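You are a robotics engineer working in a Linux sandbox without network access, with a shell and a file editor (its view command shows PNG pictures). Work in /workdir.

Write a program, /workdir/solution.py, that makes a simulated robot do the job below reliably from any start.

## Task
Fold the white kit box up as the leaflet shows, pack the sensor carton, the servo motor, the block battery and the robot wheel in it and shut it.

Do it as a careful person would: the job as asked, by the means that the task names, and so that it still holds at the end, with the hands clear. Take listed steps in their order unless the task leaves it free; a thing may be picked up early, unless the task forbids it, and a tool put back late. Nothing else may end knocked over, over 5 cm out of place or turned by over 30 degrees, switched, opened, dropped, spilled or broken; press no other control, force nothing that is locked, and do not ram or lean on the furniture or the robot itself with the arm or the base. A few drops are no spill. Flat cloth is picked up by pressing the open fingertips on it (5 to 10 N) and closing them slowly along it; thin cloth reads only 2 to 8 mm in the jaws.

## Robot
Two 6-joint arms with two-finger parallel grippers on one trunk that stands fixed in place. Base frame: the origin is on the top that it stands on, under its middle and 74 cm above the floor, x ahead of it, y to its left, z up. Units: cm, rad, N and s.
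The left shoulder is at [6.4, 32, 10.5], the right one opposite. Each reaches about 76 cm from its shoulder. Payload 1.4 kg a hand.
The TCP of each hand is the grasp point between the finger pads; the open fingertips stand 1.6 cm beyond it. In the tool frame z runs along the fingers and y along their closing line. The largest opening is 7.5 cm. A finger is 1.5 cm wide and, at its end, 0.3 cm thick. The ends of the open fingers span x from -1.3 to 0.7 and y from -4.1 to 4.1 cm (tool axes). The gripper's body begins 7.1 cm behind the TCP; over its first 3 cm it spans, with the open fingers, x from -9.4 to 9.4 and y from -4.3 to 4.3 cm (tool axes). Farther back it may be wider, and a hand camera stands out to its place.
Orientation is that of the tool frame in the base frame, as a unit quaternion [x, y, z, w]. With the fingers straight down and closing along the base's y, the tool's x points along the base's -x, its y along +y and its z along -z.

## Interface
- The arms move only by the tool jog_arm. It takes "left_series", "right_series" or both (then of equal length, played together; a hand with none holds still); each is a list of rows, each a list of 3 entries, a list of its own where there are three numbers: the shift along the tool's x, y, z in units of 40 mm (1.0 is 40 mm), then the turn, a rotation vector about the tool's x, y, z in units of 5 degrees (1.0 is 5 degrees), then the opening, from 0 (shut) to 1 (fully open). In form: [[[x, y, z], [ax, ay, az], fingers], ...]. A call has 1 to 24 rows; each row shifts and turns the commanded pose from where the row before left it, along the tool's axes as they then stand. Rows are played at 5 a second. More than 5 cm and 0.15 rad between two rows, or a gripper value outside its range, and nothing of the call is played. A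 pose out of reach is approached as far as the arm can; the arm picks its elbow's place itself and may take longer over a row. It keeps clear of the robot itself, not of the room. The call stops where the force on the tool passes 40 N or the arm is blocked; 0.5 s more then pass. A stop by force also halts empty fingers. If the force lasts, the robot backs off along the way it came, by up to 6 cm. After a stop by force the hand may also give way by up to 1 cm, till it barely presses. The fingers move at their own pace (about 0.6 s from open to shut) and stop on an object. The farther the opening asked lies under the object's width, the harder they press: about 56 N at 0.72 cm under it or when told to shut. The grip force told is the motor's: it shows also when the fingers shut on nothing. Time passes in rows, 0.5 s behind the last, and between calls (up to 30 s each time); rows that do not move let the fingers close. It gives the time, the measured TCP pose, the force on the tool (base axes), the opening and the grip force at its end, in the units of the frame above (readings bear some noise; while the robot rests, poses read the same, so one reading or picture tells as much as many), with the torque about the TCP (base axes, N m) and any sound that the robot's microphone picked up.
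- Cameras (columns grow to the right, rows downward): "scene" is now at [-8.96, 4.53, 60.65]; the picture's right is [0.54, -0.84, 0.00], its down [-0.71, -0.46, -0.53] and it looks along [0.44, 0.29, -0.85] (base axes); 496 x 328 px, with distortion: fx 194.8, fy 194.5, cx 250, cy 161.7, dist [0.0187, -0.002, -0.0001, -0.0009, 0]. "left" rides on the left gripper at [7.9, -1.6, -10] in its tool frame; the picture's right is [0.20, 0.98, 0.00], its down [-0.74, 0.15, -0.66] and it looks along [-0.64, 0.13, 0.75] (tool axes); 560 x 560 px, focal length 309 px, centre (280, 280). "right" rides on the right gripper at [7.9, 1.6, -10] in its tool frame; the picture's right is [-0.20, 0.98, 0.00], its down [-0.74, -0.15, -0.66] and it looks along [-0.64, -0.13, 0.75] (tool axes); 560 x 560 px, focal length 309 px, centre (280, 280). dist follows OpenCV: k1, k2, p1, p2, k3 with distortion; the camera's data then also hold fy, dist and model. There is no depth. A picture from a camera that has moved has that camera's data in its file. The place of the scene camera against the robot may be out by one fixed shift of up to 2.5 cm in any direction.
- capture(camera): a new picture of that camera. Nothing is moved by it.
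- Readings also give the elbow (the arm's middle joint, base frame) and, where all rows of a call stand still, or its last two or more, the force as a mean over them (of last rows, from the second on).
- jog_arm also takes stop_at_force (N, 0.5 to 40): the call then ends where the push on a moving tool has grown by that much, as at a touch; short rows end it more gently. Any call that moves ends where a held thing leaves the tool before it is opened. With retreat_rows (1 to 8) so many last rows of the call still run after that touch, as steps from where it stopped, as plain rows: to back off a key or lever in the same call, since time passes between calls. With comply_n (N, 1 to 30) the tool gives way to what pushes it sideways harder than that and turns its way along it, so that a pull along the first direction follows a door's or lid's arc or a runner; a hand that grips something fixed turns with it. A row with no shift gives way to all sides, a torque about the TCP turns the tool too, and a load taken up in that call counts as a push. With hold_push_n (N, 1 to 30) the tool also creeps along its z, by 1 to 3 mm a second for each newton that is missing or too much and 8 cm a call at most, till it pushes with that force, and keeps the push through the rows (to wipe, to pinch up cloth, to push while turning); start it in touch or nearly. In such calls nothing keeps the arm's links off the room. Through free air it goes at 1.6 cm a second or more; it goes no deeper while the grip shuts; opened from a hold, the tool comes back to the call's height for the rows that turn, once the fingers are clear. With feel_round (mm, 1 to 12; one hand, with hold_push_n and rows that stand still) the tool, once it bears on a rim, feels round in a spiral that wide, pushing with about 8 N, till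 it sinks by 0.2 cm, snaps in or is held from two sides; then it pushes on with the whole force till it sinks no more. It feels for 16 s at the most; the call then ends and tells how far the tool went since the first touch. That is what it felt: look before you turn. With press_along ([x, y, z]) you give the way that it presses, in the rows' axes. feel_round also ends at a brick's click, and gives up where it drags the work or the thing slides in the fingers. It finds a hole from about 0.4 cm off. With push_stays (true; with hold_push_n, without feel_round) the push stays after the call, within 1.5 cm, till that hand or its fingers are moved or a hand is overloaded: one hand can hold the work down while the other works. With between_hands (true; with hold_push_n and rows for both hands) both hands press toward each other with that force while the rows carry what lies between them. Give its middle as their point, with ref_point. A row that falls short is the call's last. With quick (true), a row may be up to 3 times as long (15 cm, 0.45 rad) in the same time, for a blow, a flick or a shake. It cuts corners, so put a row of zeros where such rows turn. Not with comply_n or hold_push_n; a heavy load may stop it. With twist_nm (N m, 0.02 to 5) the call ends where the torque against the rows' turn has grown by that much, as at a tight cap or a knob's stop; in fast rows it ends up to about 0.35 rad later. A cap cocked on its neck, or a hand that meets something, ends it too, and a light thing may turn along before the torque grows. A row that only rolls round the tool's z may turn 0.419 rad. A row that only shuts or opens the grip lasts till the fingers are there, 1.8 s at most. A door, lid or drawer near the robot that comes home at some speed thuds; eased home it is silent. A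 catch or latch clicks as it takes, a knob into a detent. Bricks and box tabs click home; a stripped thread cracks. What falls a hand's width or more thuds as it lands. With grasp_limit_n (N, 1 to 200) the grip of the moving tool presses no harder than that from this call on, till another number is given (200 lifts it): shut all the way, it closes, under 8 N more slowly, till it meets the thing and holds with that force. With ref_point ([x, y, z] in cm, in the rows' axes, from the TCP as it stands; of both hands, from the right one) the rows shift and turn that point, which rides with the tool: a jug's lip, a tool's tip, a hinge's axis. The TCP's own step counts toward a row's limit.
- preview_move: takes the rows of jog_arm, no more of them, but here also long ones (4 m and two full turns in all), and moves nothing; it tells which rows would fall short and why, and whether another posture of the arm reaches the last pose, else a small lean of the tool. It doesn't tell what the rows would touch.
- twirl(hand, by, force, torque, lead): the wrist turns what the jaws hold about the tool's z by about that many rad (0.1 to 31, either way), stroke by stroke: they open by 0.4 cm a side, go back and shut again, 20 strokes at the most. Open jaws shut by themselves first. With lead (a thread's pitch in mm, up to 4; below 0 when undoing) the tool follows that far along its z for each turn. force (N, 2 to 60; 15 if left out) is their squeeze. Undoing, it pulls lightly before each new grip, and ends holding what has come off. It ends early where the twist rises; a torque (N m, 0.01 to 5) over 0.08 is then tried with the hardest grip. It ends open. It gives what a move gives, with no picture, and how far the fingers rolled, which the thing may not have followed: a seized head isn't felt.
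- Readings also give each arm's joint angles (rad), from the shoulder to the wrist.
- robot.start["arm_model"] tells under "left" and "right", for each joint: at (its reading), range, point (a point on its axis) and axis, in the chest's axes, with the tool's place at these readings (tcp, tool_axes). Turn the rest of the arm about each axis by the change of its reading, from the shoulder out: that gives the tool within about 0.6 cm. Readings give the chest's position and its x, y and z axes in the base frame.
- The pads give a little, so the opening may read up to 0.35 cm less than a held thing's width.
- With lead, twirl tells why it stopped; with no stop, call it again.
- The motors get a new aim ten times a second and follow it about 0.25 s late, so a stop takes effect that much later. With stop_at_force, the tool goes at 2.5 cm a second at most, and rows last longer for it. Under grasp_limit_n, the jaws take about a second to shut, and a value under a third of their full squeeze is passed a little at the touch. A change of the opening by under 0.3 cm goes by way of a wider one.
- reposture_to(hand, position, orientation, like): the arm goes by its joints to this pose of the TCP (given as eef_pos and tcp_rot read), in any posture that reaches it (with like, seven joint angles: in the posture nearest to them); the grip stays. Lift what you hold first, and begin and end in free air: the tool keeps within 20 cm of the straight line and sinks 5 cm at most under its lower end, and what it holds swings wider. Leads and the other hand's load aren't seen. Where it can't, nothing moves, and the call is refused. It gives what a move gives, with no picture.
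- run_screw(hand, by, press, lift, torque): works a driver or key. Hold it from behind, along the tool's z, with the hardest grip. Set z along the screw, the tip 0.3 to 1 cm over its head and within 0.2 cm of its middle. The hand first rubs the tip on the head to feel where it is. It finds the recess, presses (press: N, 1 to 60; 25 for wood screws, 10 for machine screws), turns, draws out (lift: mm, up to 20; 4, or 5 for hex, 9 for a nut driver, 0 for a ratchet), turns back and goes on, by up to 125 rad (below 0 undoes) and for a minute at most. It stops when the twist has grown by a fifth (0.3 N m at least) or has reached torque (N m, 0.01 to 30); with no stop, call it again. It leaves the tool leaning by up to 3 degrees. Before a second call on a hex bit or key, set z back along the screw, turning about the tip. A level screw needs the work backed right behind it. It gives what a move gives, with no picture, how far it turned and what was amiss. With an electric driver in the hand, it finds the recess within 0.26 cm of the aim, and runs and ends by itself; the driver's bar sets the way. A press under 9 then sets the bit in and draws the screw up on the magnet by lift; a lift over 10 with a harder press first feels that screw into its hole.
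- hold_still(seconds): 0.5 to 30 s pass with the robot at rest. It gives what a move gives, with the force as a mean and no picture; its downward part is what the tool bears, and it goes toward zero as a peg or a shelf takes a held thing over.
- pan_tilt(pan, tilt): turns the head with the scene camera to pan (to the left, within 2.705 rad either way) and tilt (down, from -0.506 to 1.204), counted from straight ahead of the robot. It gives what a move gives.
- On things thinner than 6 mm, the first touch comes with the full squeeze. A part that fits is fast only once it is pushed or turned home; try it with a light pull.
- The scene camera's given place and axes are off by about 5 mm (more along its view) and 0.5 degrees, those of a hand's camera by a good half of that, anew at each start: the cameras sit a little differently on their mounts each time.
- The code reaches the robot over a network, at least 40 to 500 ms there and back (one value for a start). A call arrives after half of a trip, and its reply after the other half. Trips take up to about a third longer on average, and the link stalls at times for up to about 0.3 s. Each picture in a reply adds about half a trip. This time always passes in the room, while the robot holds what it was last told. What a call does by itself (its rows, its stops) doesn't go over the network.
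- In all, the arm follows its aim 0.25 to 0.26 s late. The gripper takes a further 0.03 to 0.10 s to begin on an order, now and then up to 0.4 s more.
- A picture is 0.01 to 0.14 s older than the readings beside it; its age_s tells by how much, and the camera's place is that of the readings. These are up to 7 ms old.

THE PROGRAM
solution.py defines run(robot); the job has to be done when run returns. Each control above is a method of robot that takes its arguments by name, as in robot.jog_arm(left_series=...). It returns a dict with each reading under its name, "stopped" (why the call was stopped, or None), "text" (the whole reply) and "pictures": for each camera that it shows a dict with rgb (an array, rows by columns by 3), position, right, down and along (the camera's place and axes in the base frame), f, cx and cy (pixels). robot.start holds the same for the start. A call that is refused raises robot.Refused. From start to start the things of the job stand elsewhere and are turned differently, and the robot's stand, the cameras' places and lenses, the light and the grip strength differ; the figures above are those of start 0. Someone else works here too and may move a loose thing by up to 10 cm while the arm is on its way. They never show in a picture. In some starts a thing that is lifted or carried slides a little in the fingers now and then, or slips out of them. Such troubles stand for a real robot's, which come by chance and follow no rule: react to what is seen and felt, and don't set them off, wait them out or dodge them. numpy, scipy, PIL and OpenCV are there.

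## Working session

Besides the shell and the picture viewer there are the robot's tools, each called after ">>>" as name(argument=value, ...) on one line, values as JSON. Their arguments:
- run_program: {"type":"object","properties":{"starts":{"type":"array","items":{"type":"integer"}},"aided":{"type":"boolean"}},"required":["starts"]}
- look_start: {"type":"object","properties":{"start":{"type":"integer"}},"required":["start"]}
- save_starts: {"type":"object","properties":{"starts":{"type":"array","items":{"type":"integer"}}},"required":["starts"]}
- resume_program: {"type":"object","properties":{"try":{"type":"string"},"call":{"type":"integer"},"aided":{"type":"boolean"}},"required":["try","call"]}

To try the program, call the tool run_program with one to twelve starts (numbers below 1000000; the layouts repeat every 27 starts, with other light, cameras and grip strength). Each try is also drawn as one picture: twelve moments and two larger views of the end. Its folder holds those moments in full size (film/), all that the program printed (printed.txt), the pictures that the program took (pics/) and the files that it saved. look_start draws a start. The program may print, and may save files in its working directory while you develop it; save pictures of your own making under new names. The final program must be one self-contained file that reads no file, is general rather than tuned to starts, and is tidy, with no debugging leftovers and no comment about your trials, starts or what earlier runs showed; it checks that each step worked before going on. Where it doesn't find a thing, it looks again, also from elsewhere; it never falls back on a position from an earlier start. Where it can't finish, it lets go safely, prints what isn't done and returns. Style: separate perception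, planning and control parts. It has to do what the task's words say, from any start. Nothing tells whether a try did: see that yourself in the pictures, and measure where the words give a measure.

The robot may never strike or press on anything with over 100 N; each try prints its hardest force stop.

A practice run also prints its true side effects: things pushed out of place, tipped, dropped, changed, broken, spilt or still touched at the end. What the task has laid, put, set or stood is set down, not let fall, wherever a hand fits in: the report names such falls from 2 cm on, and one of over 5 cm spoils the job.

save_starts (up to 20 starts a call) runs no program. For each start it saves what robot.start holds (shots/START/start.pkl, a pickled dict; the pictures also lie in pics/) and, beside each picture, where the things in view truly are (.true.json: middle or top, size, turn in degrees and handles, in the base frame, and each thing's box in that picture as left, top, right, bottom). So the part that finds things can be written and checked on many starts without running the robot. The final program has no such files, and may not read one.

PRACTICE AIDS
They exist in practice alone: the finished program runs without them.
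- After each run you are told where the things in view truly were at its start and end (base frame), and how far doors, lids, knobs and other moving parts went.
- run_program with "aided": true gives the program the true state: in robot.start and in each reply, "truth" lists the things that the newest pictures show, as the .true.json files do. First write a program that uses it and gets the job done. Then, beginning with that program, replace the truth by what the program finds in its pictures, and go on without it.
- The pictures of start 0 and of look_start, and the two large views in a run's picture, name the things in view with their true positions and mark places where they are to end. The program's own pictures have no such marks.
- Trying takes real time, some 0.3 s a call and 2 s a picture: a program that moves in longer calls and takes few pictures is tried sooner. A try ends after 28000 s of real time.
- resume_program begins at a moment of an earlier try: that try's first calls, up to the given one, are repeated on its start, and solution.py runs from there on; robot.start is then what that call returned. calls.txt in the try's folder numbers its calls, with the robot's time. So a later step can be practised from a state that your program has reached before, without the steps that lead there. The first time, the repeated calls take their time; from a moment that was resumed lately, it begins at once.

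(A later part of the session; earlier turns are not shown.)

```bash
cd /workdir && sed -n 1,175p src/c_zplanner.py
```

```text
class Planner:
    """Chooses the hand and the way to do a fold, and where the other hand holds the box down meanwhile."""

    ENOUGH, LEAST, MOST_LAG = 1.5, 0.3, 12.0

    def __init__(self, estimate, room):
        self.estimate, self.room, self.rng = estimate, room, np.random.default_rng(0)
        self.lenience = 0.0
        self.forgive()

    def forgive(self):
        self.misgivings, self.bad_holds = collections.Counter(), []

    def distrust(self, task, hand, option, amount):
        """Makes a way that has not worked less likely to be chosen again."""
        self.misgivings[type(task), task.name, hand, str(option)] += amount

    def reach(self, hand, tcp, axes, force):
        """For tool poses in the box frame: the joints' true angles, their aims under the load, and their margin."""
        heading = self.estimate.heading
        tcp, axes = self.estimate.origin + tcp @ heading.T, heading @ axes
        (q, margin), read = inverse(hand, tcp, axes), self.estimate.joints_for(hand, tcp, axes)
        points, joint_axes, _, _ = arm_chain(hand, q)
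        torques = np.stack([(np.cross(a, tcp - c) * (force @ heading.T)).sum(-1) for c, a in zip(points, joint_axes)], -1)
        give = torques / 100 / JOINT_STIFFNESS
        slack = np.min([read - JOINT_MIN, JOINT_MAX - read, read + give - JOINT_MIN, JOINT_MAX - read - give], (0, -1))
        lag = np.linalg.norm(forward(hand, q + give)[0] - tcp, axis=-1)
        return np.stack([q, read + give]), np.min([10 * margin + 0.5, 10 * slack, self.MOST_LAG - lag], 0)

    def space(self, hand, q, opening, panels, skip, shift=0 * X, spin=np.eye(3)):
        """The room that the arm has at these angles and aims, with the box moved so, and the balls that it then fills."""
        centres, radii = arm_balls(hand, q, opening)
        return np.min([self.room.fixed_clearance(centres[0, :, BLADE_BALLS:], radii[BLADE_BALLS:]),
                       body_clearance(hand, centres, radii).min(0),
                       card_clearance((self.room.in_box_frame(centres[0, :, skip:]) - shift) @ spin, radii[skip:], panels)], 0), centres, radii

    def filled(self, hand, stops):
        """The balls that an arm fills at these stops and at their aims; with no stops, as it is parked."""
        if not stops:
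            return PARKED_BALLS[hand]
        *poses, opening = columns(stops)
        return occupied(*arm_balls(hand, self.reach(hand, *poses)[0], opening))

    def ways(self, task):
        """The ways in which a hand can follow one of a task's paths, best first: worth, hand, option, balls."""
        paths = task.paths
        if not paths:
            return []
        ends, (*poses, opening) = np.cumsum([len(path) for *_, path in paths]), columns([stop for *_, path in paths for stop in path])
        panels, found = raised_panels([task.still]), []
        for hand in task.hands:
            (q, margin), other = self.reach(hand, *poses), self.filled(OTHER[hand], task.partner)
            for (cost, option, path), a, b in zip(paths, np.r_[0, ends], ends):
                if margin[a:b].min() > self.LEAST:
                    gaps, centres, radii = self.space(hand, q[:, a:b], opening[a:b], panels, task.touching, *task.box_motion(path))
                    safety = min(margin[a:b].min(), gaps.min() + task.slack, self.ENOUGH)
                    if task.fetching:
                        safety = min(safety, self.room.box_clearance(*task.fetching[option[:2]], panels).min() - 0.5)
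                    balls = np.vstack(centres[:, ::-2]), radii
                    if safety > self.LEAST and (task.hold_on or mutual_clearance(occupied(centres[:, ::-2], radii), other) > ARMS_APART):
                        found.append((safety - cost - self.misgivings[type(task), task.name, hand, str(option)], hand, option, balls))
        return sorted(found, key=lambda way: -way[0])

    def holds(self, hand, task):
        """All ways for a hand to hold the box down for a task, best first: worth, places, axes, points, hovers and balls."""
        places, axes, points, cost = (np.concatenate(parts) for parts in zip(*map(hold_options, task.hold_on)))
        tcp = places - np.einsum('nij,nj->ni', axes, points)
        q, margin = self.reach(hand, tcp, axes, task.hold_force)
        on_the_way = [self.reach(hand, tcp + by, axes, 0 * Z) for by in hovers(places)[:-1]]
        for hover, room in on_the_way:
            margin = np.minimum(margin, room)
            if places[0, 2] > 1:
                margin = np.minimum(margin, body_clearance(hand, *arm_balls(hand, hover[0], 0.0)))
        ok = np.flatnonzero((margin > self.LEAST) & (self.room.table_margin(self.estimate.origin + places @ self.estimate.heading.T) > 2.5))
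        gaps, centres, radii = self.space(hand, q[:, ok], 0.0, raised_panels(task.states, task.hold_clears), 0)
        safety = np.min([margin[ok], gaps, centres[0, :, TIP_BALLS:BLADE_BALLS, 2].min(1) - 0.7], 0)
        cost = cost + np.maximum(q[0, :, 0] - 1.7, 0) + sum(np.linalg.norm(places - place, axis=1) < 2.5 for arm, place in self.bad_holds if arm == hand)
        worth = np.minimum(safety, self.ENOUGH) - cost[ok] - 0.03 * np.linalg.norm(places[ok] - task.near, axis=1)
        order = [i for i in np.argsort(-worth) if safety[i] > self.LEAST]
        balls = np.concatenate(centres[:, order, BLADE_BALLS:-1], 1), np.tile(radii[BLADE_BALLS:-1], 2)
        worth, order = worth[order], ok[order]
        return worth, places[order], axes[order], points[order], np.array([hover[0, order] for hover, _ in on_the_way]), balls

    def with_holder(self, ways, task):
        """The best of these ways together with a place for the other hand."""
        best, holds = (-np.inf, None), {}
        for worth, hand, option, (centres, radii) in ways:
            if OTHER[hand] not in holds:
                holds[OTHER[hand]] = self.holds(OTHER[hand], task)
            value, places, axes, points, hover, (held, sizes) = holds[OTHER[hand]]
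            swept = centres[:, BLADE_BALLS:-1].reshape(-1, 3), np.tile(radii[BLADE_BALLS:-1], len(centres))
            hopeful = np.flatnonzero(worth + value > best[0] + 0.05)
            thick, heavy = swept[1] > 3, sizes > 3
            coarse = mutual_clearance((held[hopeful][:, heavy], sizes[heavy]), (swept[0][thick][::3], swept[1][thick][::3]))
            for chunk in np.array_split(hopeful[coarse > ARMS_APART], max(1, (coarse > ARMS_APART).sum() // 30)):
                if not len(chunk) or worth + value[chunk[0]] < best[0] + 0.05:
                    break
                gap = mutual_clearance((held[chunk], sizes), swept) - ARMS_APART
                if task.holder_moves:
                    gap = np.minimum(gap, 1.5 * mutual_clearance(arm_balls(OTHER[hand], hover[:, chunk], 0.0), (centres[0], radii)).min(0))
                total = np.where(gap > 0, worth + value[chunk] + np.minimum(gap / 1.5 - self.ENOUGH, 0), -np.inf)
                i = chunk[total.argmax()]
                if total.max() > best[0]:
                    best = total.max(), (hand, option, Stop(places[i], axes[i], 0.0, points[i], task.hold_force))
        return best

    def choose(self, task):
        """The worth of the best way to do a task, and that way: hand, option and the other hand's hold."""
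        if any(self.room.table_margin(self.estimate.origin + self.estimate.heading @ point) < 1.5 for point in task.backed):
            return -np.inf, None
        cramped = max(0.5 - self.room.card_room(self.estimate.origin + task.sweep @ self.estimate.heading.T)[1].min(initial=9), 0)
        ways = [(worth - 1.5 * cramped, *way) for worth, *way in self.ways(task)]
        if task.sequel:
            sequels = [task.sequel(*way[1:3]) for way in ways]
            worths = {sequel: self.choose(sequel)[0] - self.ENOUGH * bool(sequel.hold_on) for sequel in set(sequels)}
            ways = sorted(((way[0] + min(worths[sequel] - 0.5, 0) / 2, *way[1:]) for way, sequel in zip(ways, sequels)
                           if np.isfinite(worths[sequel])), key=lambda way: -way[0])
        if task.hold_on:
            return self.with_holder(ways, task)
        return (ways[0][0], (*ways[0][1:3], None)) if ways else (-np.inf, None)

    def grips(self, hand, part, others):
        """The ways in which a hand can take a part up from among others, each with a cost and the balls that the arm fills."""
        found, solids = [], [Solid(other.corners()) for other in others]
        for option in itertools.product(range(0, 360, 30 if part.round else 90), (0, -15, 15, -30, 30)):
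            grip = part.grip(*option).seen_from(part.place, part.axes)
            q = self.estimate.joints_for(hand, grip.tcp + np.outer((0, 3, Pack.HEIGHT), Z), np.array([grip.axes] * 3))
            centres, radii = arm_balls(hand, q, grip.opening)
            reach = 10 * min(inverse(hand, grip.tcp + Pack.HEIGHT * Z, grip.axes)[1], np.minimum(q - JOINT_MIN, JOINT_MAX - q).min())
            room = min(self.room.fixed_clearance(centres[:, BLADE_BALLS:], radii[BLADE_BALLS:]).min(), body_clearance(hand, centres, radii).min(),
                       mutual_clearance((centres, radii), PARKED_BALLS[OTHER[hand]]).min() - ARMS_APART)
            gap = min([(solid.distance(centres) - radii).min() for solid in solids] + [1])
            if min(reach, room) > self.LEAST:
                found.append((abs(option[1]) / 40 + max(1 - reach, 0) + 1.5 * max(0.5 - gap, 0), option, (centres, radii)))
        return found

    def outlooks(self, hand, focus, distances, other, count=3000):
        """Random free postures in which a hand's camera has this point in view above the fingers."""
        rng = np.random.default_rng(self.rng.integers(1 << 30))
        R = turn(Z, rng.uniform(0, 2 * np.pi, count)) @ turn(Y, rng.uniform(0, 1, count) + np.pi) @ turn(Z, rng.uniform(0, 2 * np.pi, count))
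        ray = unit(np.c_[rng.uniform(-0.45, 0.45, count), rng.uniform(-0.55, -0.3, count), np.ones(count)]) @ CAMERA_AXES[hand].T
        p = focus - np.einsum('nij,nj->ni', R, CAMERA_PLACE[hand] + rng.uniform(*distances, (count, 1)) * ray)
        q = self.estimate.joints_for(hand, p, R)
        steep = np.einsum('nj,nj->n', R[:, 2], ray) < -0.65
        ok = np.flatnonzero((inverse(hand, p, R)[1] > 0.05) & (np.minimum(q - JOINT_MIN, JOINT_MAX - q).min(1) > 0.1) & steep)
        ok = ok[self.room.clearance(hand, q[ok], 4.0, other, self.room.panels()) > 2.5]
        return q[ok], p[ok], R[ok]

    def calibration_postures(self, hand, other, count=5):
        """Low postures with the box in view that tell the most about an arm's errors."""
        estimate = self.estimate
        q = self.rng.uniform([-1.4, -0.6, 0.9, -0.3, 0.6, -1.9], [1.5, 1.0, 2.5, 1.45, 2.5, 1.9], (120000, 6))
        p, R = forward(hand, q)
        eyes = p + R @ CAMERA_PLACE[hand]
        x, y, z = np.einsum('nij,ni->jn', R @ CAMERA_AXES[hand], estimate.origin - eyes)
        in_view = (abs(x) < 0.3 * z) & (abs(y + 0.4 * z) < 0.2 * z) & (np.linalg.norm(estimate.origin - eyes, axis=1) < 32)
        ok = np.flatnonzero(in_view & (abs(p[:, 2] - 10) < 4) & (R[:, 2, 2] < -0.6) & (abs(p[:, 0] - 23) < 15))[:400]
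        ok = ok[self.room.clearance(hand, q[ok], FULL_OPENING, other, []) > 2.9][:150]
        observations = [estimate.observation(hand, q[i], eyes[i]) for i in ok]
        at_tips = np.vstack([np.zeros(39)] + [estimate.observation(hand, q[i], p[i])[:3] for i in ok])
        P, noise, chosen = estimate.covariance, 2 * np.diag(estimate.PICTURE_SPREAD ** 2), []
        for _ in range(min(count, len(ok))):
            after = [P - P @ H.T @ np.linalg.solve(H @ P @ H.T + noise, H @ P) for H in observations]
            best = np.argmin(np.tensordot(after, at_tips.T @ at_tips))
            P = after[best]
            chosen.append(q[ok[best]])
        return sorted(chosen, key=lambda q: q[5])

    def overlook(self, hand, place, now, other, elsewhere=False):
        """A posture from which the hand's camera looks steeply down on this place, or None."""
        q, p, R = self.outlooks(hand, place, (23, 30), other)
        steepness = unit(p + R @ CAMERA_PLACE[hand] - place)[:, 2]
        effort = np.linalg.norm(q - now, axis=1)
```

```bash
cd /workdir && echo "=== 118"; tools/o.sh 050 118 | tail -8; echo "=== 121"; tools/o.sh 050 121 | tail -32 | sed -E 's/ box \[.*//'; cat mim/go.py; cat /tmp/p10.py; sed -n 1,30p mim/sim.py | cut -c1-220
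```

```text
=== 118
== move inner wall t314 
goal None 0.0 59 t314 
== move inner wall t314 
goal None 0.0 59 t314 
== move inner wall t314 
goal None 0.0 59 t314 
Not done: fold the box up, pack the parts, shut the lid (the inner wall is out of reach).
end t343 box [24.7, -4.1] 120.0 t0 est [24.3 -4.1 30.2]
=== 121
left t728 [4.2 2.9 11.8] F[-0 -1 -0.] IW=58 S+=72 fe+=69
== Square ('side', 1) t728 
ready t740 [1.4 l S+ 1 0]
left t752 [4.9 7.5 14.6] F[0 -1 1.] FW=32 S+=80
== move front wall t752 
goal None 0.0 59 t752 
== FrontRoll front wall t752 
ready t777 [0.5 r 1 2 40 15] hold [-4 0.] lean 42
bent t786 [3.1 3.1 2.2] F[-1 -1 -3.] w2.15 IW=61 fe+=77
shut t788 [5.9 2.4 2.4] F[0 -2 -3.] fe+=69
left t793 [2.9 -1.5 14.8] F[0 -1 -1.] FW=25 S+=71 fe+=63
== Square ('side', 1) t793 
ready t805 [1.3 l S+ 1 0]
left t815 [-1.3 1.9 13.3] F[-0 -1 2.] FW=21 S+=80
== move front wall t815 
goal None 0.0 59 t815 
== FrontRoll front wall t815 
ready t839 [0.4 r 1 2 40 0] hold [-4 0.] lean 42
bent t847 [2.8 2.8 2.5] F[-0 -1 -2.] w2.20 fe+=83
shut t849 [6.4 2.3 2.3] F[0 -1 -2.] fe+=73
left t858 [9.2 9.5 11.5] F[0 -1 -0.] S+=76 fe+=63
== move front wall t858 
goal None 0.0 59 t858 
== FrontRoll front wall t858 
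ready t877 [0.4 r 1 2 40 15] hold [-4 0.] lean 42
bent t886 [3.1 3.1 2.2] F[-0 -1 -3.] w2.15 FW=24 S+=80 fe+=68
shut t888 [6 2.5 2.4] F[0 -2 -3.] fe+=62
left t895 [7.2 4.1 12.3] F[-1 -1 2.] S+=71 fe+=58
== FrontRoll front wall t895 
BLOCKED the box has moved t902 
Not done: fold the box up, pack the parts, shut the lid (the front wall does not stay folded).
end t916
# usage: go.py exp/file.py [python kwargs for Sim]
import os; os.environ["OMP_NUM_THREADS"]=os.environ["OPENBLAS_NUM_THREADS"]="1"
import sys,glob,traceback; sys.path[:0]=['/workdir/mim','/workdir/tools']
from sim import Sim; from mont import mont
src=''.join(open(f).read() for f in sorted(glob.glob('/workdir/src/[a-e]_*.py'))+['/workdir/dev/harness.py']+sys.argv[1].split(','))
open('/tmp/mimsrc.py','w').write(src); exec(compile(src,'/tmp/mimsrc.py','exec'))
for kw in sys.argv[2:] or ['']:
    kw=eval('dict(%s)'%kw); ARG=kw.pop('arg',None); sim=Sim(**{**globals().get('SIM',{}),**kw}); d=Dev(Rec(sim),sim); print('---',kw,ARG)
    try: main(d)
    except Exception: traceback.print_exc(limit=-2)
if d.ims: mont(d.ims,'/workdir/view/a.png',4,labels=['']*99)
def main(d):
    d.park_both(); d.survey=lambda *a: None; global ARG; ARG=()
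    t=LidShut(d.angles,'lid'); d.shut_lid(t); d.arms.wait(5); print('flap max',np.degrees(d.sim.hi[d.sim.hn.index('lid flap')]).round(), [round(d.sim.angles()[k]) for k in ('back wall','lid','lid flap')],d.choice[1:],((d.sim.true_box()[0]-d.E.origin)@d.E.heading).round(1),d.sim.hits)
"""Local stand-in for the robot, for designing motions."""
import mujoco, numpy as np, cv2
from scipy.spatial import ConvexHull
exec(open('/workdir/dev/kin.py').read())
def mirror(p): return p+[(u,-v) for u,v in p[::-1]]
def flip(p): return [(u,-v) for u,v in p]
PAN={'bottom':(None,None,None,mirror([(6.66,8.15),(-6.66,8.15)]),0)}
for nm,s in (('right',1),('left',-1)):
    f=(lambda p:p) if s>0 else flip
    PAN[nm+' side']=('bottom',(0,8.15*s),(s,0),f([(6.33,8.15),(6.33,12.84),(-6.33,12.84),(-6.33,8.15)]),12.7)
    PAN[nm+' front ear']=(nm+' side',(6.33,10*s),(0,-1),f([(6.33,8.47),(12.24,8.47),(12.24,11.62),(10.25,12.64),(6.33,12.64)]),4.2)
    PAN[nm+' back ear']=(nm+' side',(-6.33,10*s),(0,1),f([(-6.33,12.65),(-9.78,12.65),(-11.78,11.62),(-11.78,8.48),(-6.33,8.48)]),4.2)
    PAN[nm+' lid wing']=('lid',(-17,7.72*s),(s,0),f([(-12.1,7.72),(-12.2,8.45),(-12.75,9.25),(-13.6,10.0),(-14.8,10.8),(-16.35,11.55),(-21.45,11.53),(-22.85,7.72)]),10.7)
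PAN['front wall']=('bottom',(6.66,0),(0,-1),mirror([(11.35,8.27),(7.2,8.27),(6.66,8.15)]),16.3)
PAN['wall top']=('front wall',(11.35,0),(0,-1),mirror([(12.03,7.85),(11.35,7.88)]),15.7)
PAN['inner wall']=('wall top',(12.03,0),(0,-1),mirror([(16.4,7.55),(12.03,7.85)]),15.7)
PAN['back wall']=('bottom',(-6.66,0),(0,1),mirror([(-6.66,8.14),(-11.38,8.14)]),16.3)
PAN['lid']=('back wall',(-11.38,0),(0,1),mirror([(-11.38,7.72),(-23.63,7.72)]),15.4)
PAN['lid flap']=('lid',(-23.63,0),(0,1),mirror([(-23.63,7.17),(-27.48,6.08)]),14.3)
ITEMS={'sensor carton':((5.4,3.6,1.8),.02,'1 .5 .1 1'),'servo motor':((5.4,4.1,2.0),.055,'.1 .2 .9 1'),'block battery':((4.6,2.6,1.7),.045,'.8 .1 .1 1'),'robot wheel':((4.8,4.8,1.8),.02,'.9 .8 .1 1')}
FSEC=[(1.6,-.5,0,.22),(-1.45,-3.8,.0,.62),(-3.3,-6.3,.1,1.45),(-4.4,-9.2,.2,1.9),(-5.2,-9.4,.3,2.4),(-7.1,-9.4,.4,2.7)]
S_=lambda v:' '.join('%.6g'%x for x in np.ravel(v))
def Q_(R): return S_(np.roll(Rot.from_matrix(R).as_quat(),1))
class Refused(Exception): pass
class Sim:
    Refused=Refused
    def __init__(s,box=(24,-14,90),items=None,seed=0,mu_f=.5,mu_t=.4,mu_c=.4,kc=.0134,keep=.52,Lmin=6,fric=1.,err=0.,catch=False,his=None,strong=1.,angles=None,obst=''):
        s.rng=rng=np.random.default_rng(seed); s.keep=keep; s.catch=catch; meshes=[]; act=[]; eq=[]
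        def mesh(n,V): meshes.append(f'<mesh name="{n}" vertex="{S_(np.array(V)/100)}"/>'); return n
        def panel(n,org):
```

```bash
cd /workdir && sed -n 1,52p src/c_plan.py; grep -n "SPRUNG" src/*.py; grep -n "def fingertip" -A4 src/a_geometry.py
```

```text
# ======================================================================================================
# Planning
# ======================================================================================================

class Stop:
    """One stop of a hand's path: a point of the tool, its place, the tool's axes and the opening.

    With a force, the arm is aimed so far beyond the place that the point presses with that force.
    """

    def __init__(self, place, axes, opening, point=None, force=(0, 0, 0)):
        self.place, self.axes, self.opening = np.array(place, float), axes, opening
        self.point = fingertip(0, 0) if point is None else point
        self.force = np.array(force, float)

    @property
    def tcp(self):
        return self.place - self.axes @ self.point

    def but(self, **changes):
        return Stop(**{**vars(self), **changes})

    def shifted(self, by):
        return self.but(place=self.place + by)

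    def backed(self, by):
        return self.but(place=self.place - by * self.axes[:, 2], force=np.zeros(3))

    def seen_from(self, origin, heading):
        return self.but(place=origin + heading @ self.place, axes=heading @ self.axes, force=heading @ self.force)


def between(a, b, step=1.0, twist=0.1):
    """Stops along the straight way from a to b, without a."""
    start, w = a.tcp + a.axes @ b.point, to_rotvec(b.axes @ a.axes.T)
    n = int(np.ceil(max(np.linalg.norm(b.place - start) / step, np.linalg.norm(w) / twist,
                        abs(b.opening - a.opening) / 2.5, np.linalg.norm(b.force - a.force) / 5, 1)))
    return [Stop(start + t * (b.place - start), from_rotvec(t * w) @ a.axes, a.opening + t * (b.opening - a.opening),
                 b.point, a.force + t * (b.force - a.force)) for t in np.arange(1, n + 1) / n]


def through(stops, step=1.0, twist=0.1):
    return [stop for a, b in zip(stops, stops[1:]) for stop in between(a, b, step, twist)]


def columns(stops):
    return [np.array([getattr(stop, key) for stop in stops]) for key in ('tcp', 'axes', 'force', 'opening')]


# Balls that fill a finger (from its inner face), the hand and its camera: x, y, z, radius.
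src/b_track.py:180:SPRUNG_FRONT = dict(zip(FRONT_PARTS, (50, 5, 76)))  # how the front rests once it has been rolled and has not caught
src/b_track.py:181:SPRUNG_LID = {'back wall': 52, 'lid': 50}
src/b_track.py:409:        fit = self.last_fit = EdgeFit(view, (view.position - self.origin) @ self.heading, self.heading.T @ view.axes, self.angles, hinges, prior).solve([self.former, SPRUNG_FRONT, SPRUNG_LID])
src/c_plan.py:176:        return raised_panels([angles] + [{**angles, **SPRUNG_LID}] * bool(angles['lid'] > 75))
src/c_shapes.py:448:    undone, holder_moves = {name: (angle, 12) for name, angle in SPRUNG_LID.items()}, True
149:def fingertip(finger, opening):
150-    """The end of a finger (+1 or -1; 0 for the point between them) in the tool frame."""
151-    return np.array([0.1, finger * opening / 2, TIP_Z])
152-
153-
```

```bash
cd /workdir && cat > /tmp/e1.py <<'EOF'
import sys; sys.path.insert(0,'tools')
from ed import *
cut('src/c_shapes.py','class LidShut(LidSwing):','class Slide(Task):','''def over_lid(blades, across, back):
    """Tool axes with the blades along the lid's hinge, and the wrist leaning along it and backward by so many degrees."""
    return turn(Y, -np.radians(back)) @ hanging(blades * Y, -across * blades * Y)


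class LidShut(LidSwing):
    """The leading finger of the open hand swings the lid on, till the hand that holds a corner down has to make way.

    A lid that has been shut before is pushed next to its hinge till the back wall stands, or its wings would land on the ears.
    """

    hold_on, hold_force, hold_clears, dwell = CORNERS, -22 * Z - 4 * X, LID_PARTS, 4
    undone, holder_moves = {name: (angle, 12) for name, angle in SPRUNG_LID.items()}, True
    options = [(abs(v) / 8 + abs(across) / 60 + abs(out - 42) / 50, (blades, v, across, out))
               for blades in (1, -1) for v in (-3, 0, 3) for across in (-18, 0, 18, 33) for out in (30, 42)]

    @staticmethod
    def due(angles, name, tries):
        return angles['back wall'] + angles['lid'] < 171

    def __init__(self, angles, name):
        super().__init__(angles, name, max(angles['back wall'] + angles['lid'], 180 - Tucking.AJAR))
        self.outcome, self.sprung = {'back wall': (87, 3), 'lid': (92, 6), 'flap': (88, 4)}, angles['lid'] > 25
        self.states += [{**state, 'flap': 0} for state in self.states[8:]]

    def sequel(self, hand, option):
        return self.follow_up(LidPress, hand, *option[:3])

    def at(self, total, option, **how):
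        blades, v, across, out = option
        axes = over_lid(blades, across, np.interp(total, (70, 110, 135, 154), (out, 30, 30, 38)))
        bite = np.interp(total, *(((144, 154), (11, 7.1)) if self.sprung else ((20, 85, 105, 150), (2.2, 5, 5, 7.1))))
        opening = np.interp(total, (110, 140), (4.5 if self.sprung else FULL_OPENING, FULL_OPENING))
        stop = push_on('lid', self.swung(total), (-23.63, v), X, bite, axes, opening=opening, finger=int(np.sign(axes[0, 1])), **how)
        force = stop.force * np.interp(total, (90, 120, 154), (1, 1.5, 2)) + np.linalg.norm(stop.force) * (bite > 9) * X
        return stop.but(force=force).shifted((v - stop.place[1]) * Y)

    def legs(self, *option):
        arc = self.arc(self.start, self.end, option, force=2.2)
        return [self.approach(option), arc[:1] + through(arc, 1.2)]


class Tucking(Task):
    """What both hands go by while the flap is tucked in. The flap holds the lid shut by its spring, so it is bent no farther than it has to be."""

    AJAR, LANDED, FOLDED, ENTERED = 26, 20, 24, 13  # the lid's tilt, step by step
    TUCKED, SQUEEZE = 86, 13  # the flap's slope as it enters, and the push that takes it there

    def __init__(self, angles, hand, v):
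        super().__init__(angles, 'lid')
        self.hands, self.v, self.flap = (hand,), v, min(angles['flap'], 75)
        self.still = self.ajar(self.AJAR, self.flap)

    def ajar(self, tilt, flap):
        return {**self.angles, 'back wall': 89, 'lid': 91 - tilt, 'flap': flap}

    @functools.cached_property
    def course(self):
        """The states of the box, each with the squeeze between the hands and the push on the lid: as the flap is folded in, and as it goes down."""
        landed, folded = (self.LANDED, self.flap + 8, 1, 1.5), (self.FOLDED, self.FOLDED + self.TUCKED, self.SQUEEZE, 3)
        folding = [*np.linspace((self.AJAR, self.flap, 0, 4.5), landed, 6), *np.linspace(landed, folded, 14)[1:], folded]
        entering = np.linspace(folded, (self.ENTERED, self.ENTERED + self.TUCKED, self.SQUEEZE - 1, 8), 10)
        return [[(self.ajar(tilt, flap), *forces) for tilt, flap, *forces in leg] for leg in (folding, entering)]


class LidPress(Tucking):
    """The hand straddles the lid's hinge: one finger keeps the lid down, the other keeps the back wall from springing back."""

    SPAN, BACKED_AT = 5.9, (-6.85, 3.5)
    options = [(0, ())]

    def __init__(self, angles, hand, blades, v, across):
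        super().__init__(angles, hand, v)
        self.way = blades, across

    def sequel(self, hand, option):
        tuck = self.follow_up(FlapTuck, OTHER[hand], self.v)
        _, folding, entering, *_ = self.legs()
        tuck.partner = folding[::6] + entering[4::5]
        return tuck

    def legs(self):
        def at(angles, squeeze=0.0, down=0.0, opening=self.SPAN):
            lean = 105 - angles['lid']
            axes, (along, up, _) = over_lid(*self.way, lean), self.SPAN * level(lean)
            return Stop((self.BACKED_AT[0] + along, self.v, self.BACKED_AT[1]), axes, opening,
                        fingertip(np.sign(axes[0, 1]), opening) - up * axes[2], squeeze * X - down * Z)

        entered, shut = self.ajar(self.ENTERED, 90), self.ajar(0, 90)
        free = at(self.ajar(8, 90), opening=FULL_OPENING).shifted(-0.4 * X)
        return [[at(self.still, 1, 4.5, opening) for opening in np.linspace(FULL_OPENING, self.SPAN, 4)] + [at(self.still, 0, 4.5)],
                *([at(*step) for step in leg] for leg in self.course), [at(entered, squeeze, 8) for squeeze in (9, 6, 3)],
                through([at(entered, 3, 8), at(shut, 3, 8)], 0.2, 0.03),
                through([at(shut, 2, 5), at(shut)], 0.2) + [free, free, free.shifted(3 * Z - 9 * X)]]


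class FlapTuck(Tucking):
    """The shut fingertips land on the flap, fold it in till it lies along the fingers, and take it down behind the front wall."""

    options = [(abs(across - 10) / 80, (blades, across)) for blades in (1, -1) for across in (-5, 5, 15, 30)]

    def legs(self, blades, across):
        def at(angles, squeeze=0.0, down=4.5):
            stop = tip_on('flap', angles, (-26.1, self.v), over_lid(blades, across, -4))
            return stop.but(force=(-squeeze, 0, 0.42 * (down - 4.5) - 0.2 * squeeze))

        (folding, entering), ready = self.course, at(self.still).shifted(1.3 * Z)
        entered = entering[-1][0]
        off = at(entered).shifted(0.8 * X + 0.5 * Z)
        return [[ready.shifted(3 * Z + X), ready], [at(*step) for step in folding], [at(*step) for step in entering],
                [at(entered, 8, 8), at(entered, 4, 7), off, off.shifted(2.5 * X + Z), off.shifted(4 * X + 5 * Z)]]


''')
sub('src/c_shapes.py','''    HELD_TILL, BITES = 154, ((20, 85, 105, 154), (2.2, 5, 5, 6.3))
''','')
sub('src/c_shapes.py','np.interp(total, *self.BITES)','np.interp(total, (20, 85), (2.2, 5))')
cut('src/e_job.py','    def shut_lid(self, task):','    def perform(self, task):','''    def shut_lid(self, task):
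        """One hand swings the lid down and backs it, the other tucks the flap in; then the first presses the lid home."""
        hand, (arc,) = self.begin(task)
        other, press = OTHER[hand], task.sequel(hand, self.choice[2])
        tuck, (backing, *keeping, home, leave) = press.sequel(hand, ()), press.legs()
        tucking = tuck.legs(*self.option_for(tuck))
        self.follow(hand, arc)
        self.note('bent', hand)
        self.follow(hand, between(arc[-1], backing[0]) + backing)
        self.arms.wait(task.dwell)
        self.note('backing', hand)
        self.expect({name: (press.still[name], 5) for name in task.hinges})
        before = self.arms.lag_and_give(hand, *self.on_box(backing[-1:]))[0]
        self.let_go(other)
        self.holding[hand] = backing[-1]
        self.estimate.x[36:38] += (before - self.arms.lag_and_give(hand, *self.on_box(backing[-1:]))[0])[:2]
        self.note('free', hand)
        self.tuck_flap(other, tucking, keeping)
        self.follow(hand, home)
        self.note('home', hand)
        self.lean_on(hand, home[-1], 15)
        self.note('pressed', hand)
        del self.holding[hand]
        self.end(hand, leave, task.outcome)

    def tuck_flap(self, hand, legs, backing):
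        """Folds the flap in against the other hand, and takes it down."""
        approach, *legs = legs
        self.fly(hand, approach[0])
        self.glide(hand, approach)
        self.arms.settle(hand)
        self.note('at flap', hand)
        self.follow(hand, between(approach[-1], legs[0][0], 0.7))
        for own, others in zip(legs, backing):
            self.arms.follow({hand: self.on_box(own), OTHER[hand]: self.on_box(others)})
            self.note('tuck', OTHER[hand])
            self.note('tuck', hand)

''')
EOF
python3 /tmp/e1.py; python3 mim/go.py exp/p7.py "seed=1,err=.004" 2>&1 | cut -c1-250
```

```text
Traceback (most recent call last):
  File "/tmp/mimsrc.py", line 2783, in shut_lid
    hand, (arc,) = self.begin(task)
                   ~~~~~~~~~~^^^^^^
  File "/tmp/mimsrc.py", line 2607, in begin
    raise Changed('the hands do not reach it')
Changed: the hands do not reach it
--- {'seed': 1, 'err': 0.004} None
```

```bash
cd /workdir && cat > /tmp/w.py <<'EOF'
def main(d):
    d.park_both(); t=LidShut(d.angles,'lid'); why(d,t,4); W=d.planner.ways(t); print(len(W))
    for w in W[:4]:
        p=t.sequel(*w[1:3]); print(w[:3], d.planner.choose(p)[0]); why(d,p,1); f=p.sequel(w[1],()); why(d,f,2); print(d.planner.choose(f)[0])
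EOF
python3 mim/go.py exp/p7.py,/tmp/w.py "seed=1,err=.004" 2>&1 | cut -c1-250; sed -n 52,130p src/c_plan.py
```

```text
--- {'seed': 1, 'err': 0.004} None
-1.5 right (-1, 3, 0, 30) [(2.0, 0), (5.8, 12), (0.8, 1), (-1.5, 7)] 13 [-0.14 -0.18  2.07  1.34  1.05 -0.17]
-1.5 right (-1, 3, 0, 42) [(2.0, 0), (5.8, 12), (-0.2, 1), (-1.5, 7)] 13 [-0.26 -0.1   2.14  1.33  0.87 -0.34]
-1.6 right (-1, 0, 18, 30) [(4.8, 0), (5.8, 12), (-0.3, 1), (-1.6, 12)] 13 [-0.17 -0.46  2.28  1.06  1.02 -0.01]
-1.6 right (-1, 0, 18, 42) [(5.0, 0), (5.7, 1), (-0.9, 1), (-1.6, 12)] 13 [-0.31 -0.38  2.34  1.04  0.79 -0.13]
0
# Balls that fill a finger (from its inner face), the hand and its camera: x, y, z, radius.
FINGER_BALLS = np.array([(0.1, 0.1, 1.1, 0.5), (0, 0.2, -0.7, 0.6), (-1.8, 0.2, -0.8, 0.6),
                         (-0.2, 0.5, -2.8, 0.9), (-2.4, 0.5, -2.8, 0.9), (-4.6, 0.5, -3.1, 0.9)] +
                        [(x, 1.3, -5.7, 1.5) for x in (-8.1, -5.6, -3.1, -0.6)])
HAND_BALLS = np.array([(x, y, -8.4, 2.0) for x in (-7.5, -4.4, -1.2) for y in (-2.8, 2.8)] +
                      [(-4.4, 0, -11.6, 3.8), (-4.4, 0, -16.6, 3.8), (0.5, 0, -12, 2), (4.2, 0.8, -12, 1.8), (8.3, 1.6, -10.7, 2.4)])
TIP_BALLS, BLADE_BALLS = 6, 12
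MAST_RADIUS, FOOT_RADIUS, FOOT_PLATE = 4.5, 7.5, np.array([4, 10.5, 2])


def arm_balls(hand, q, opening):
    """Centres and radii of balls that fill an arm; the fingertips come first."""
    points, axes, p, R = arm_chain(hand, q)
    fingers = np.repeat(FINGER_BALLS, 2, 0)
    balls = np.vstack([fingers, HAND_BALLS * [1, -SIDE[hand], 1, 1]])
    local = np.broadcast_to(balls[:, :3], (*np.shape(opening), len(balls), 3)).copy()
    local[..., :len(fingers), 1] = (fingers[:, 1] + np.asarray(opening)[..., None] / 2) * np.resize([1, -1], len(fingers))
    links = [points[4] + 7.2 * SIDE[hand] * axes[4], (points[3] + points[4]) / 2]
    links += [points[3] + t * (points[2] - points[3]) for t in np.linspace(0, 1, 6)]
    links += [points[2] + t * (points[1] - points[2]) for t in np.linspace(0.2, 1, 5)]
    centres = np.concatenate([p[..., None, :] + local @ np.swapaxes(R, -1, -2), np.stack(links, -2)], -2)
    return centres, np.r_[balls[:, 3], 3.8, 4.4, 4.4, [3.8] * 4, 6.2, [3.8] * 5]


PARKED_BALLS = {hand: arm_balls(hand, PARKED, FULL_OPENING) for hand in HANDS}
ARMS_APART = 1.3


def occupied(centres, radii):
    """All balls that count toward the other arm, given those at an arm's stops and those at its aims."""
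    (true, aimed), fingers = centres, 2 * len(FINGER_BALLS)
    return np.vstack([*true, *aimed[:, fingers:]]), np.r_[np.tile(radii, len(true)), np.tile(radii[fingers:] - 0.7, len(aimed))]


class Solid:
    """A convex body, given by its faces."""

    def __init__(self, corners):
        self.faces = np.unique(ConvexHull(corners).equations.round(4), axis=0)

    def distance(self, points):
        return functools.reduce(np.maximum, (points @ face[:3] + face[3] for face in self.faces))


def raised_panels(states, names=tuple(PANELS)):
    """The panels that stand off the table in any of these states of the box, each with its placement."""
    found = {}
    for angles in states:
        for name in names:
            R, t = placement(name, angles)
            corners = PANELS[name].outline @ R[:, :2].T + t
            if corners[:, 2].max() > 0.35:
                found[name, corners.round(1).tobytes()] = PANELS[name], R, t, corners.min(0), corners.max(0)
    return list(found.values())


def card_clearance(centres, radii, panels, enough=3.0):
    """The least room between these panels and each set of balls in the box frame."""
    points, sizes = centres.reshape(-1, 3), np.broadcast_to(radii, centres.shape[:-1]).ravel()
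    gaps = np.full(len(points), enough)
    low = np.flatnonzero(points[:, 2] - sizes < max([high[2] for *_, high in panels], default=0) + enough)
    points, sizes = points[low], sizes[low]
    for panel, R, t, lowest, highest in panels:
        near = np.flatnonzero(np.maximum(lowest - points, points - highest).max(1) < sizes + enough)
        local = (points[near] - t) @ R
        beside = (local[:, :2] @ panel.normals.T - (panel.outline * panel.normals).sum(1)).max(1, initial=0)
        gaps[low[near]] = np.minimum(gaps[low[near]], np.hypot(beside, local[:, 2] - CARD / 2) - CARD / 2 - sizes[near])
    return gaps.reshape(centres.shape[:-1]).min(-1, initial=enough)


def body_clearance(hand, centres, radii):
    """Room toward the mast, the arm's own upper arm and the feet of both arms."""
    own = len(radii) - 11
    hand_balls, upper_arm = (centres[..., :own, :], radii[:own]), (centres[..., -4:, :], np.array([4, 4.5, 5.5, 7]))
    feet = [np.hypot(np.linalg.norm(centres[..., :own, :2] - shoulder(arm)[:2], axis=-1), np.maximum(centres[..., :own, 2] - top, 0)) - size
            for arm, top, size in ((hand, 8, FOOT_RADIUS - 1.5), (OTHER[hand], 12, FOOT_RADIUS))]
    feet += [np.linalg.norm(np.maximum(abs(centres[..., :own, :] - shoulder(hand) * [1, 1, 0]) - FOOT_PLATE, 0), axis=-1) - 0.5]
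    return np.min([(np.linalg.norm(centres[..., :2], axis=-1) - MAST_RADIUS - np.minimum(radii, 4.4)).min(-1),
                   mutual_clearance(hand_balls, upper_arm), (np.min(feet, 0) - radii[:own]).min(-1)], 0)
```

```bash
cd /workdir && python3 - <<'EOF'
import sys; sys.path.insert(0,'tools')
from ed import *
sub('src/c_shapes.py',"""        self.states += [{**state, 'flap': 0} for state in self.states[8:]]
""","""        self.states += [{**state, 'flap': 0} for state in self.states[8:]]
        self.still = {**angles, 'back wall': 0, 'lid': 0}
""")
EOF
python3 mim/go.py exp/p7.py,/tmp/w.py "seed=1,err=.004" 2>&1 | cut -c1-250 | head -12;  python3 mim/go.py exp/p7.py "seed=1,err=.004" 2>&1 | cut -c1-250
```

```text
--- {'seed': 1, 'err': 0.004} None
2.5 right (-1, -3, 0, 42) [(2.5, 0), (5.8, 12), (4.5, 1), (2.9, 12)] 13 [-0.2   0.11  1.93  1.29  0.86 -0.27]
2.3 right (-1, -3, 0, 30) [(2.3, 0), (5.8, 12), (5.2, 1), (2.9, 12)] 13 [-0.11  0.04  1.86  1.3   1.05 -0.13]
2.2 right (-1, 0, 0, 30) [(2.2, 0), (5.8, 12), (2.9, 1), (2.9, 12)] 13 [-0.13 -0.07  1.97  1.31  1.05 -0.15]
2.1 right (-1, 0, 0, 42) [(2.3, 0), (5.8, 12), (2.1, 1), (2.9, 12)] 13 [-0.23  0.    2.04  1.3   0.86 -0.3 ]
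7
(1.5, 'right', (-1, 0, 0, 42)) 1.5
2.8 right () [(5.5, 23), (5.4, 0), (8.3, 23), (2.8, 21)] 24 [ 0.35 -0.06  2.08  0.98  1.21  0.37]
0.7 left (-1, 5) [(1.9, 0), (6.4, 0), (10.4, 8), (0.7, 13)] 17 [0.73 0.13 1.55 1.35 1.58 0.74]
0.7 left (-1, 15) [(3.1, 0), (6.4, 0), (8.6, 8), (0.7, 13)] 17 [0.8  0.01 1.67 1.22 1.71 0.8 ]
0.6538180687200557
(1.26, 'right', (-1, 0, 0, 30)) 1.5
--- {'seed': 1, 'err': 0.004} None
ready   t12 [1.4 r -1 0 0 42] hold [ 6.36 -6.8 ] lean 29 FW=90 WT=90 IW=90 BW=45 FL=42 S+=89 fe+=90 be+=88 W+=100 S-=89 fe-=90 be-=88 W-=100 | r front ear/front wall 1, l front ear/front wall 1, wall top/l f-1 0 24
bent    t19 [-4.7  0.   7.1] F[ 10.  -0. -16.] w7.51 BW=90 LID=41 FL=13 be+=90 be-=90 box [ 0.8  0.1 -0. ] [ 0.  0. -0.] HITS {('left cam', 'lid flap'): 8.6} | back wall/r back ear 2, back wall/l back ear 2, lid/r f1 0 17, l cam/lid flap 7
backing t25 [-4.5 -0.   7.3] F[  8.   0. -16.] w5.92 LID=39 FL=19 box [ 0.8  0.1 -0. ] [ 0. -0. -0.] HITS {('left cam', 'lid flap'): 6.8} | back wall/r back ear 2, back wall/l back ear 2, lid/r f1 0 16, l cam/lid flap 5
free    t27 [-4.4 -0.   6.3] F[ 4. -0. -9.] w5.91 LID=44 FL=42 box [ 1.4  0.1 -0. ] [ 0.  0. -3.] HITS {('left cam', 'lid flap'): 5.3} | back wall/r back ear 2, back wall/l back ear 2, lid/r f1 0 6
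at flap t34 [ 7.6  0.  11. ] F[-3.  0. -2.] w-0.12 FL=46 box [ 1.4  0.1 -0. ] [ 0.  0. -3.] | back wall/r back ear 2, back wall/l back ear 2, lid/r f1 0 9, lid flap/l f-1 0 4
tuck    t39 [-4.2 -0.4  6.7] F[18. -0. -8.] w5.83 LID=33 FL=129 box [ 2.3 -0.  -0. ] [ 0.  0. -1.] | back wall/r back ear 2, back wall/l back ear 2, lid/r f1 0 21, lid flap/l f-1 1 6, lid flap/l f-1 3 9
tuck    t39 [3.8 0.2 8.2] F[-12.  -1.  -7.] w-0.13  box [ 2.3 -0.  -0. ] [ 0.  0. -1.] | back wall/r back ear 2, back wall/l back ear 2, lid/r f1 0 21, lid flap/l f-1 1 6, lid flap/l f-1 3 9
tuck    t42 [-3.7 -0.3  6.6] F[ 17.   0. -19.] w5.84 LID=47 FL=113 box [ 2.3 -0.  -0. ] [ 0. -0. -1.] | lid/r f1 0 23, lid flap/l f-1 1 4, lid flap/l f-1 3 17
tuck    t42 [6.2 0.1 6.4] F[-14.  -1. -10.] w-0.14  box [ 2.3 -0.  -0. ] [ 0. -0. -1.] | lid/r f1 0 23, lid flap/l f-1 1 4, lid flap/l f-1 3 17
tuck    t44 [-3.3 -0.4  5.4] F[  2.   0. -10.] w5.92 LID=63 FL=70 box [ 2.3 -0.  -0. ] [ 0.  0. -1.] | back wall/r back ear 1, back wall/l back ear 1, lid/r f1 0 6
tuck    t44 [10.4 -0.1 10.8] F[0. 0. 3.] w-0.12  box [ 2.3 -0.  -0. ] [ 0.  0. -1.] | back wall/r back ear 1, back wall/l back ear 1, lid/r f1 0 6
home    t46 [-3.2 -0.3  4.8] F[  2.   0. -12.] w5.90 LID=81 FL=61 box [ 2.3 -0.  -0. ] [ 0. -0. -1.] | back wall/r back ear 3, back wall/l back ear 3, front wall/lid flap 1, lid/r f1 0 10
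pressed t63 [-3.  -0.3  4.7] F[  3.   0. -15.] w5.91 LID=82 FL=54 box [ 2.3 -0.  -0. ] [ 0. -0. -1.] | back wall/r back ear 3, back wall/l back ear 3, front wall/lid flap 3, lid/r f1 0 13
left    t65 [-14.3  -0.1   7.4] F[-0.  0.  1.] w7.50 BW=53 LID=50 FL=60 box [ 2.3 -0.  -0. ] [ 0.  0. -1.] | 
flap max 129.0 {'back wall': 53, 'lid': 50, 'lid flap': 60}
```

View /workdir/view/a.png

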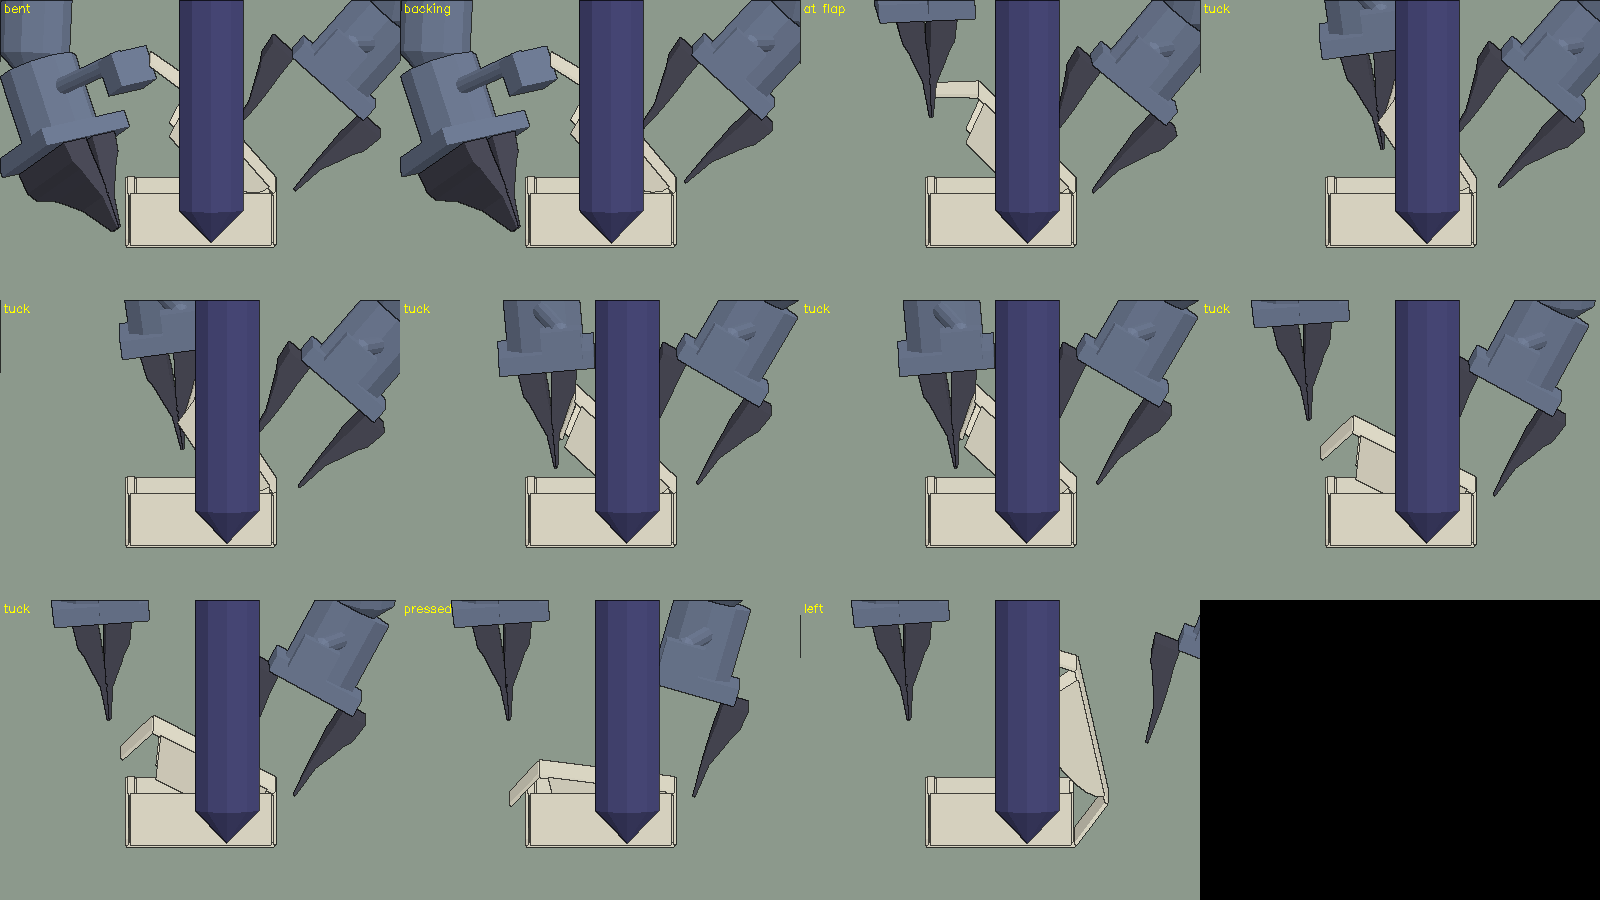

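```bash
cd /workdir && grep -n "cam" mim/sim.py | cut -c1-260 | head -5; git -C /workdir status 2>/dev/null | head -1; diff old/src_050/c_shapes.py src/c_shapes.py | grep -n "least_worth\|hold_on"
```

```text
59:            {G('cam','box',size='.015 .018 .016',pos=f'.085 {.016*k} -.107',mass=.01)}{G('stalk','capsule',size=.008,fromto=f'-.01 0 -.125 .08 {.016*k} -.12',mass=.01)}
99:            if any(k in a+b for k in ('motor','rail','cam','stalk','fore','upper','w4')) and 'servo' not in a+b or ('left f' in a+b and 'right f' in a+b and a.count('finger')+b.count('finger')==2): s.hits[a,b]=round(max(f,s.hits.get((a,b),0)),1)
18:<     hold_force, hold_clears, least_worth = -22 * Z - 4 * X, LID_PARTS, -0.6
23:>     hold_on, hold_force, hold_clears, dwell = CORNERS, -22 * Z - 4 * X, LID_PARTS, 4
32:<         self.hold_on = CORNERS if self.start < self.HELD_TILL else ()
```

```bash
cd /workdir && cat > /tmp/s.py <<'EOF'
Dev.STEP=4
_main=main
def main(d):
    d.park_both(); d.CONTACTS=0.8; d.SHOW=('bent','backing','at flap','tuck','pressed','left'); d.VIEW=(-90,5,(0,0,8),36)
    d.survey=lambda *a: None
    t=LidShut(d.angles,'lid'); d.shut_lid(t)
EOF
python3 mim/go.py exp/p7.py,/tmp/s.py "seed=1,err=.004" 2>&1 | cut -c1-250 | head -12
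```

```text
--- {'seed': 1, 'err': 0.004} None
ready   t12 [1.4 r -1 0 0 42] hold [ 6.36 -6.8 ] lean 29 FW=90 WT=90 IW=90 BW=45 FL=42 S+=89 fe+=90 be+=88 W+=100 S-=89 fe-=90 be-=88 W-=100 | r front ear/front wall 1, l front ear/front wall 1, wall top/l f-1 0 24
step    t13 [-16.9   0.1   8.7] F[ 1. -1.  0.] w7.50 BW=55 LID=2 | r front ear/front wall 3, l front ear/front wall 3, wall top/l f-1 0 23
step    t15 [-13.9   0.2   9.5] F[ 1. -1. -1.] w7.50 BW=65 LID=3 box [ 0.7  0.  -0. ] [-0.  0. -0.] | front wall/l f-1 0 1, lid/r f1 0 1
step    t16 [-10.8   0.1  10. ] F[ 3. -0. -2.] w7.49 BW=79 LID=6 box [ 0.7  0.  -0. ] [-0.  0. -0.] | front wall/l f-1 0 1, lid/r f1 0 2
step    t17 [-8.1  0.1 10.1] F[ 2.  0. -3.] w7.49 BW=90 LID=8 be+=90 be-=90 box [ 0.8  0.1 -0. ] [-0.  0. -1.] | front wall/l f-1 0 2, lid/r f1 0 2
step    t19 [-6.7  0.   9.2] F[ 5. -0. -7.] w7.49 LID=22 box [ 0.8  0.1 -0. ] [-0.  0. -1.] | back wall/r back ear 2, back wall/l back ear 2, front wall/l f-1 0 2, lid/r f1 0 4
step    t20 [-5.9 -0.   8.2] F[  7.   0. -12.] w7.49 LID=32 box [ 0.8  0.1 -0. ] [ 0. -0. -1.] HITS {('left cam', 'lid flap'): 3.9} | back wall/r back ear 2, back wall/l back ear 2, lid/r f1 0 10, l cam/lid flap 3
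step    t22 [-4.9 -0.   7.3] F[ 10.  -0. -15.] w7.50 LID=39 FL=20 box [ 0.8  0.1 -0. ] [ 0.  0. -1.] HITS {('left cam', 'lid flap'): 7.9} | back wall/r back ear 2, back wall/l back ear 2, lid/r f1 0 17, l cam/lid flap 7
step    t22 [-4.7 -0.1  7.1] F[ 10.  -0. -16.] w7.51 LID=41 FL=13 box [ 0.8  0.1 -0. ] [ 0.  0. -1.] HITS {('left cam', 'lid flap'): 8.5} | back wall/r back ear 2, back wall/l back ear 2, lid/r f1 0 17, l cam/lid flap 7
bent    t22 [-4.7 -0.1  7.1] F[ 10.  -0. -16.] w7.51  box [ 0.8  0.1 -0. ] [ 0.  0. -1.] | back wall/r back ear 2, back wall/l back ear 2, lid/r f1 0 17, l cam/lid flap 7
backing t28 [-4.5 -0.1  7.3] F[  8.   0. -16.] w5.92 LID=39 FL=19 box [ 0.8  0.1 -0. ] [ 0.  0. -1.] HITS {('left cam', 'lid flap'): 6.6} | back wall/r back ear 2, back wall/l back ear 2, lid/r f1 0 16, l cam/lid flap 5
```

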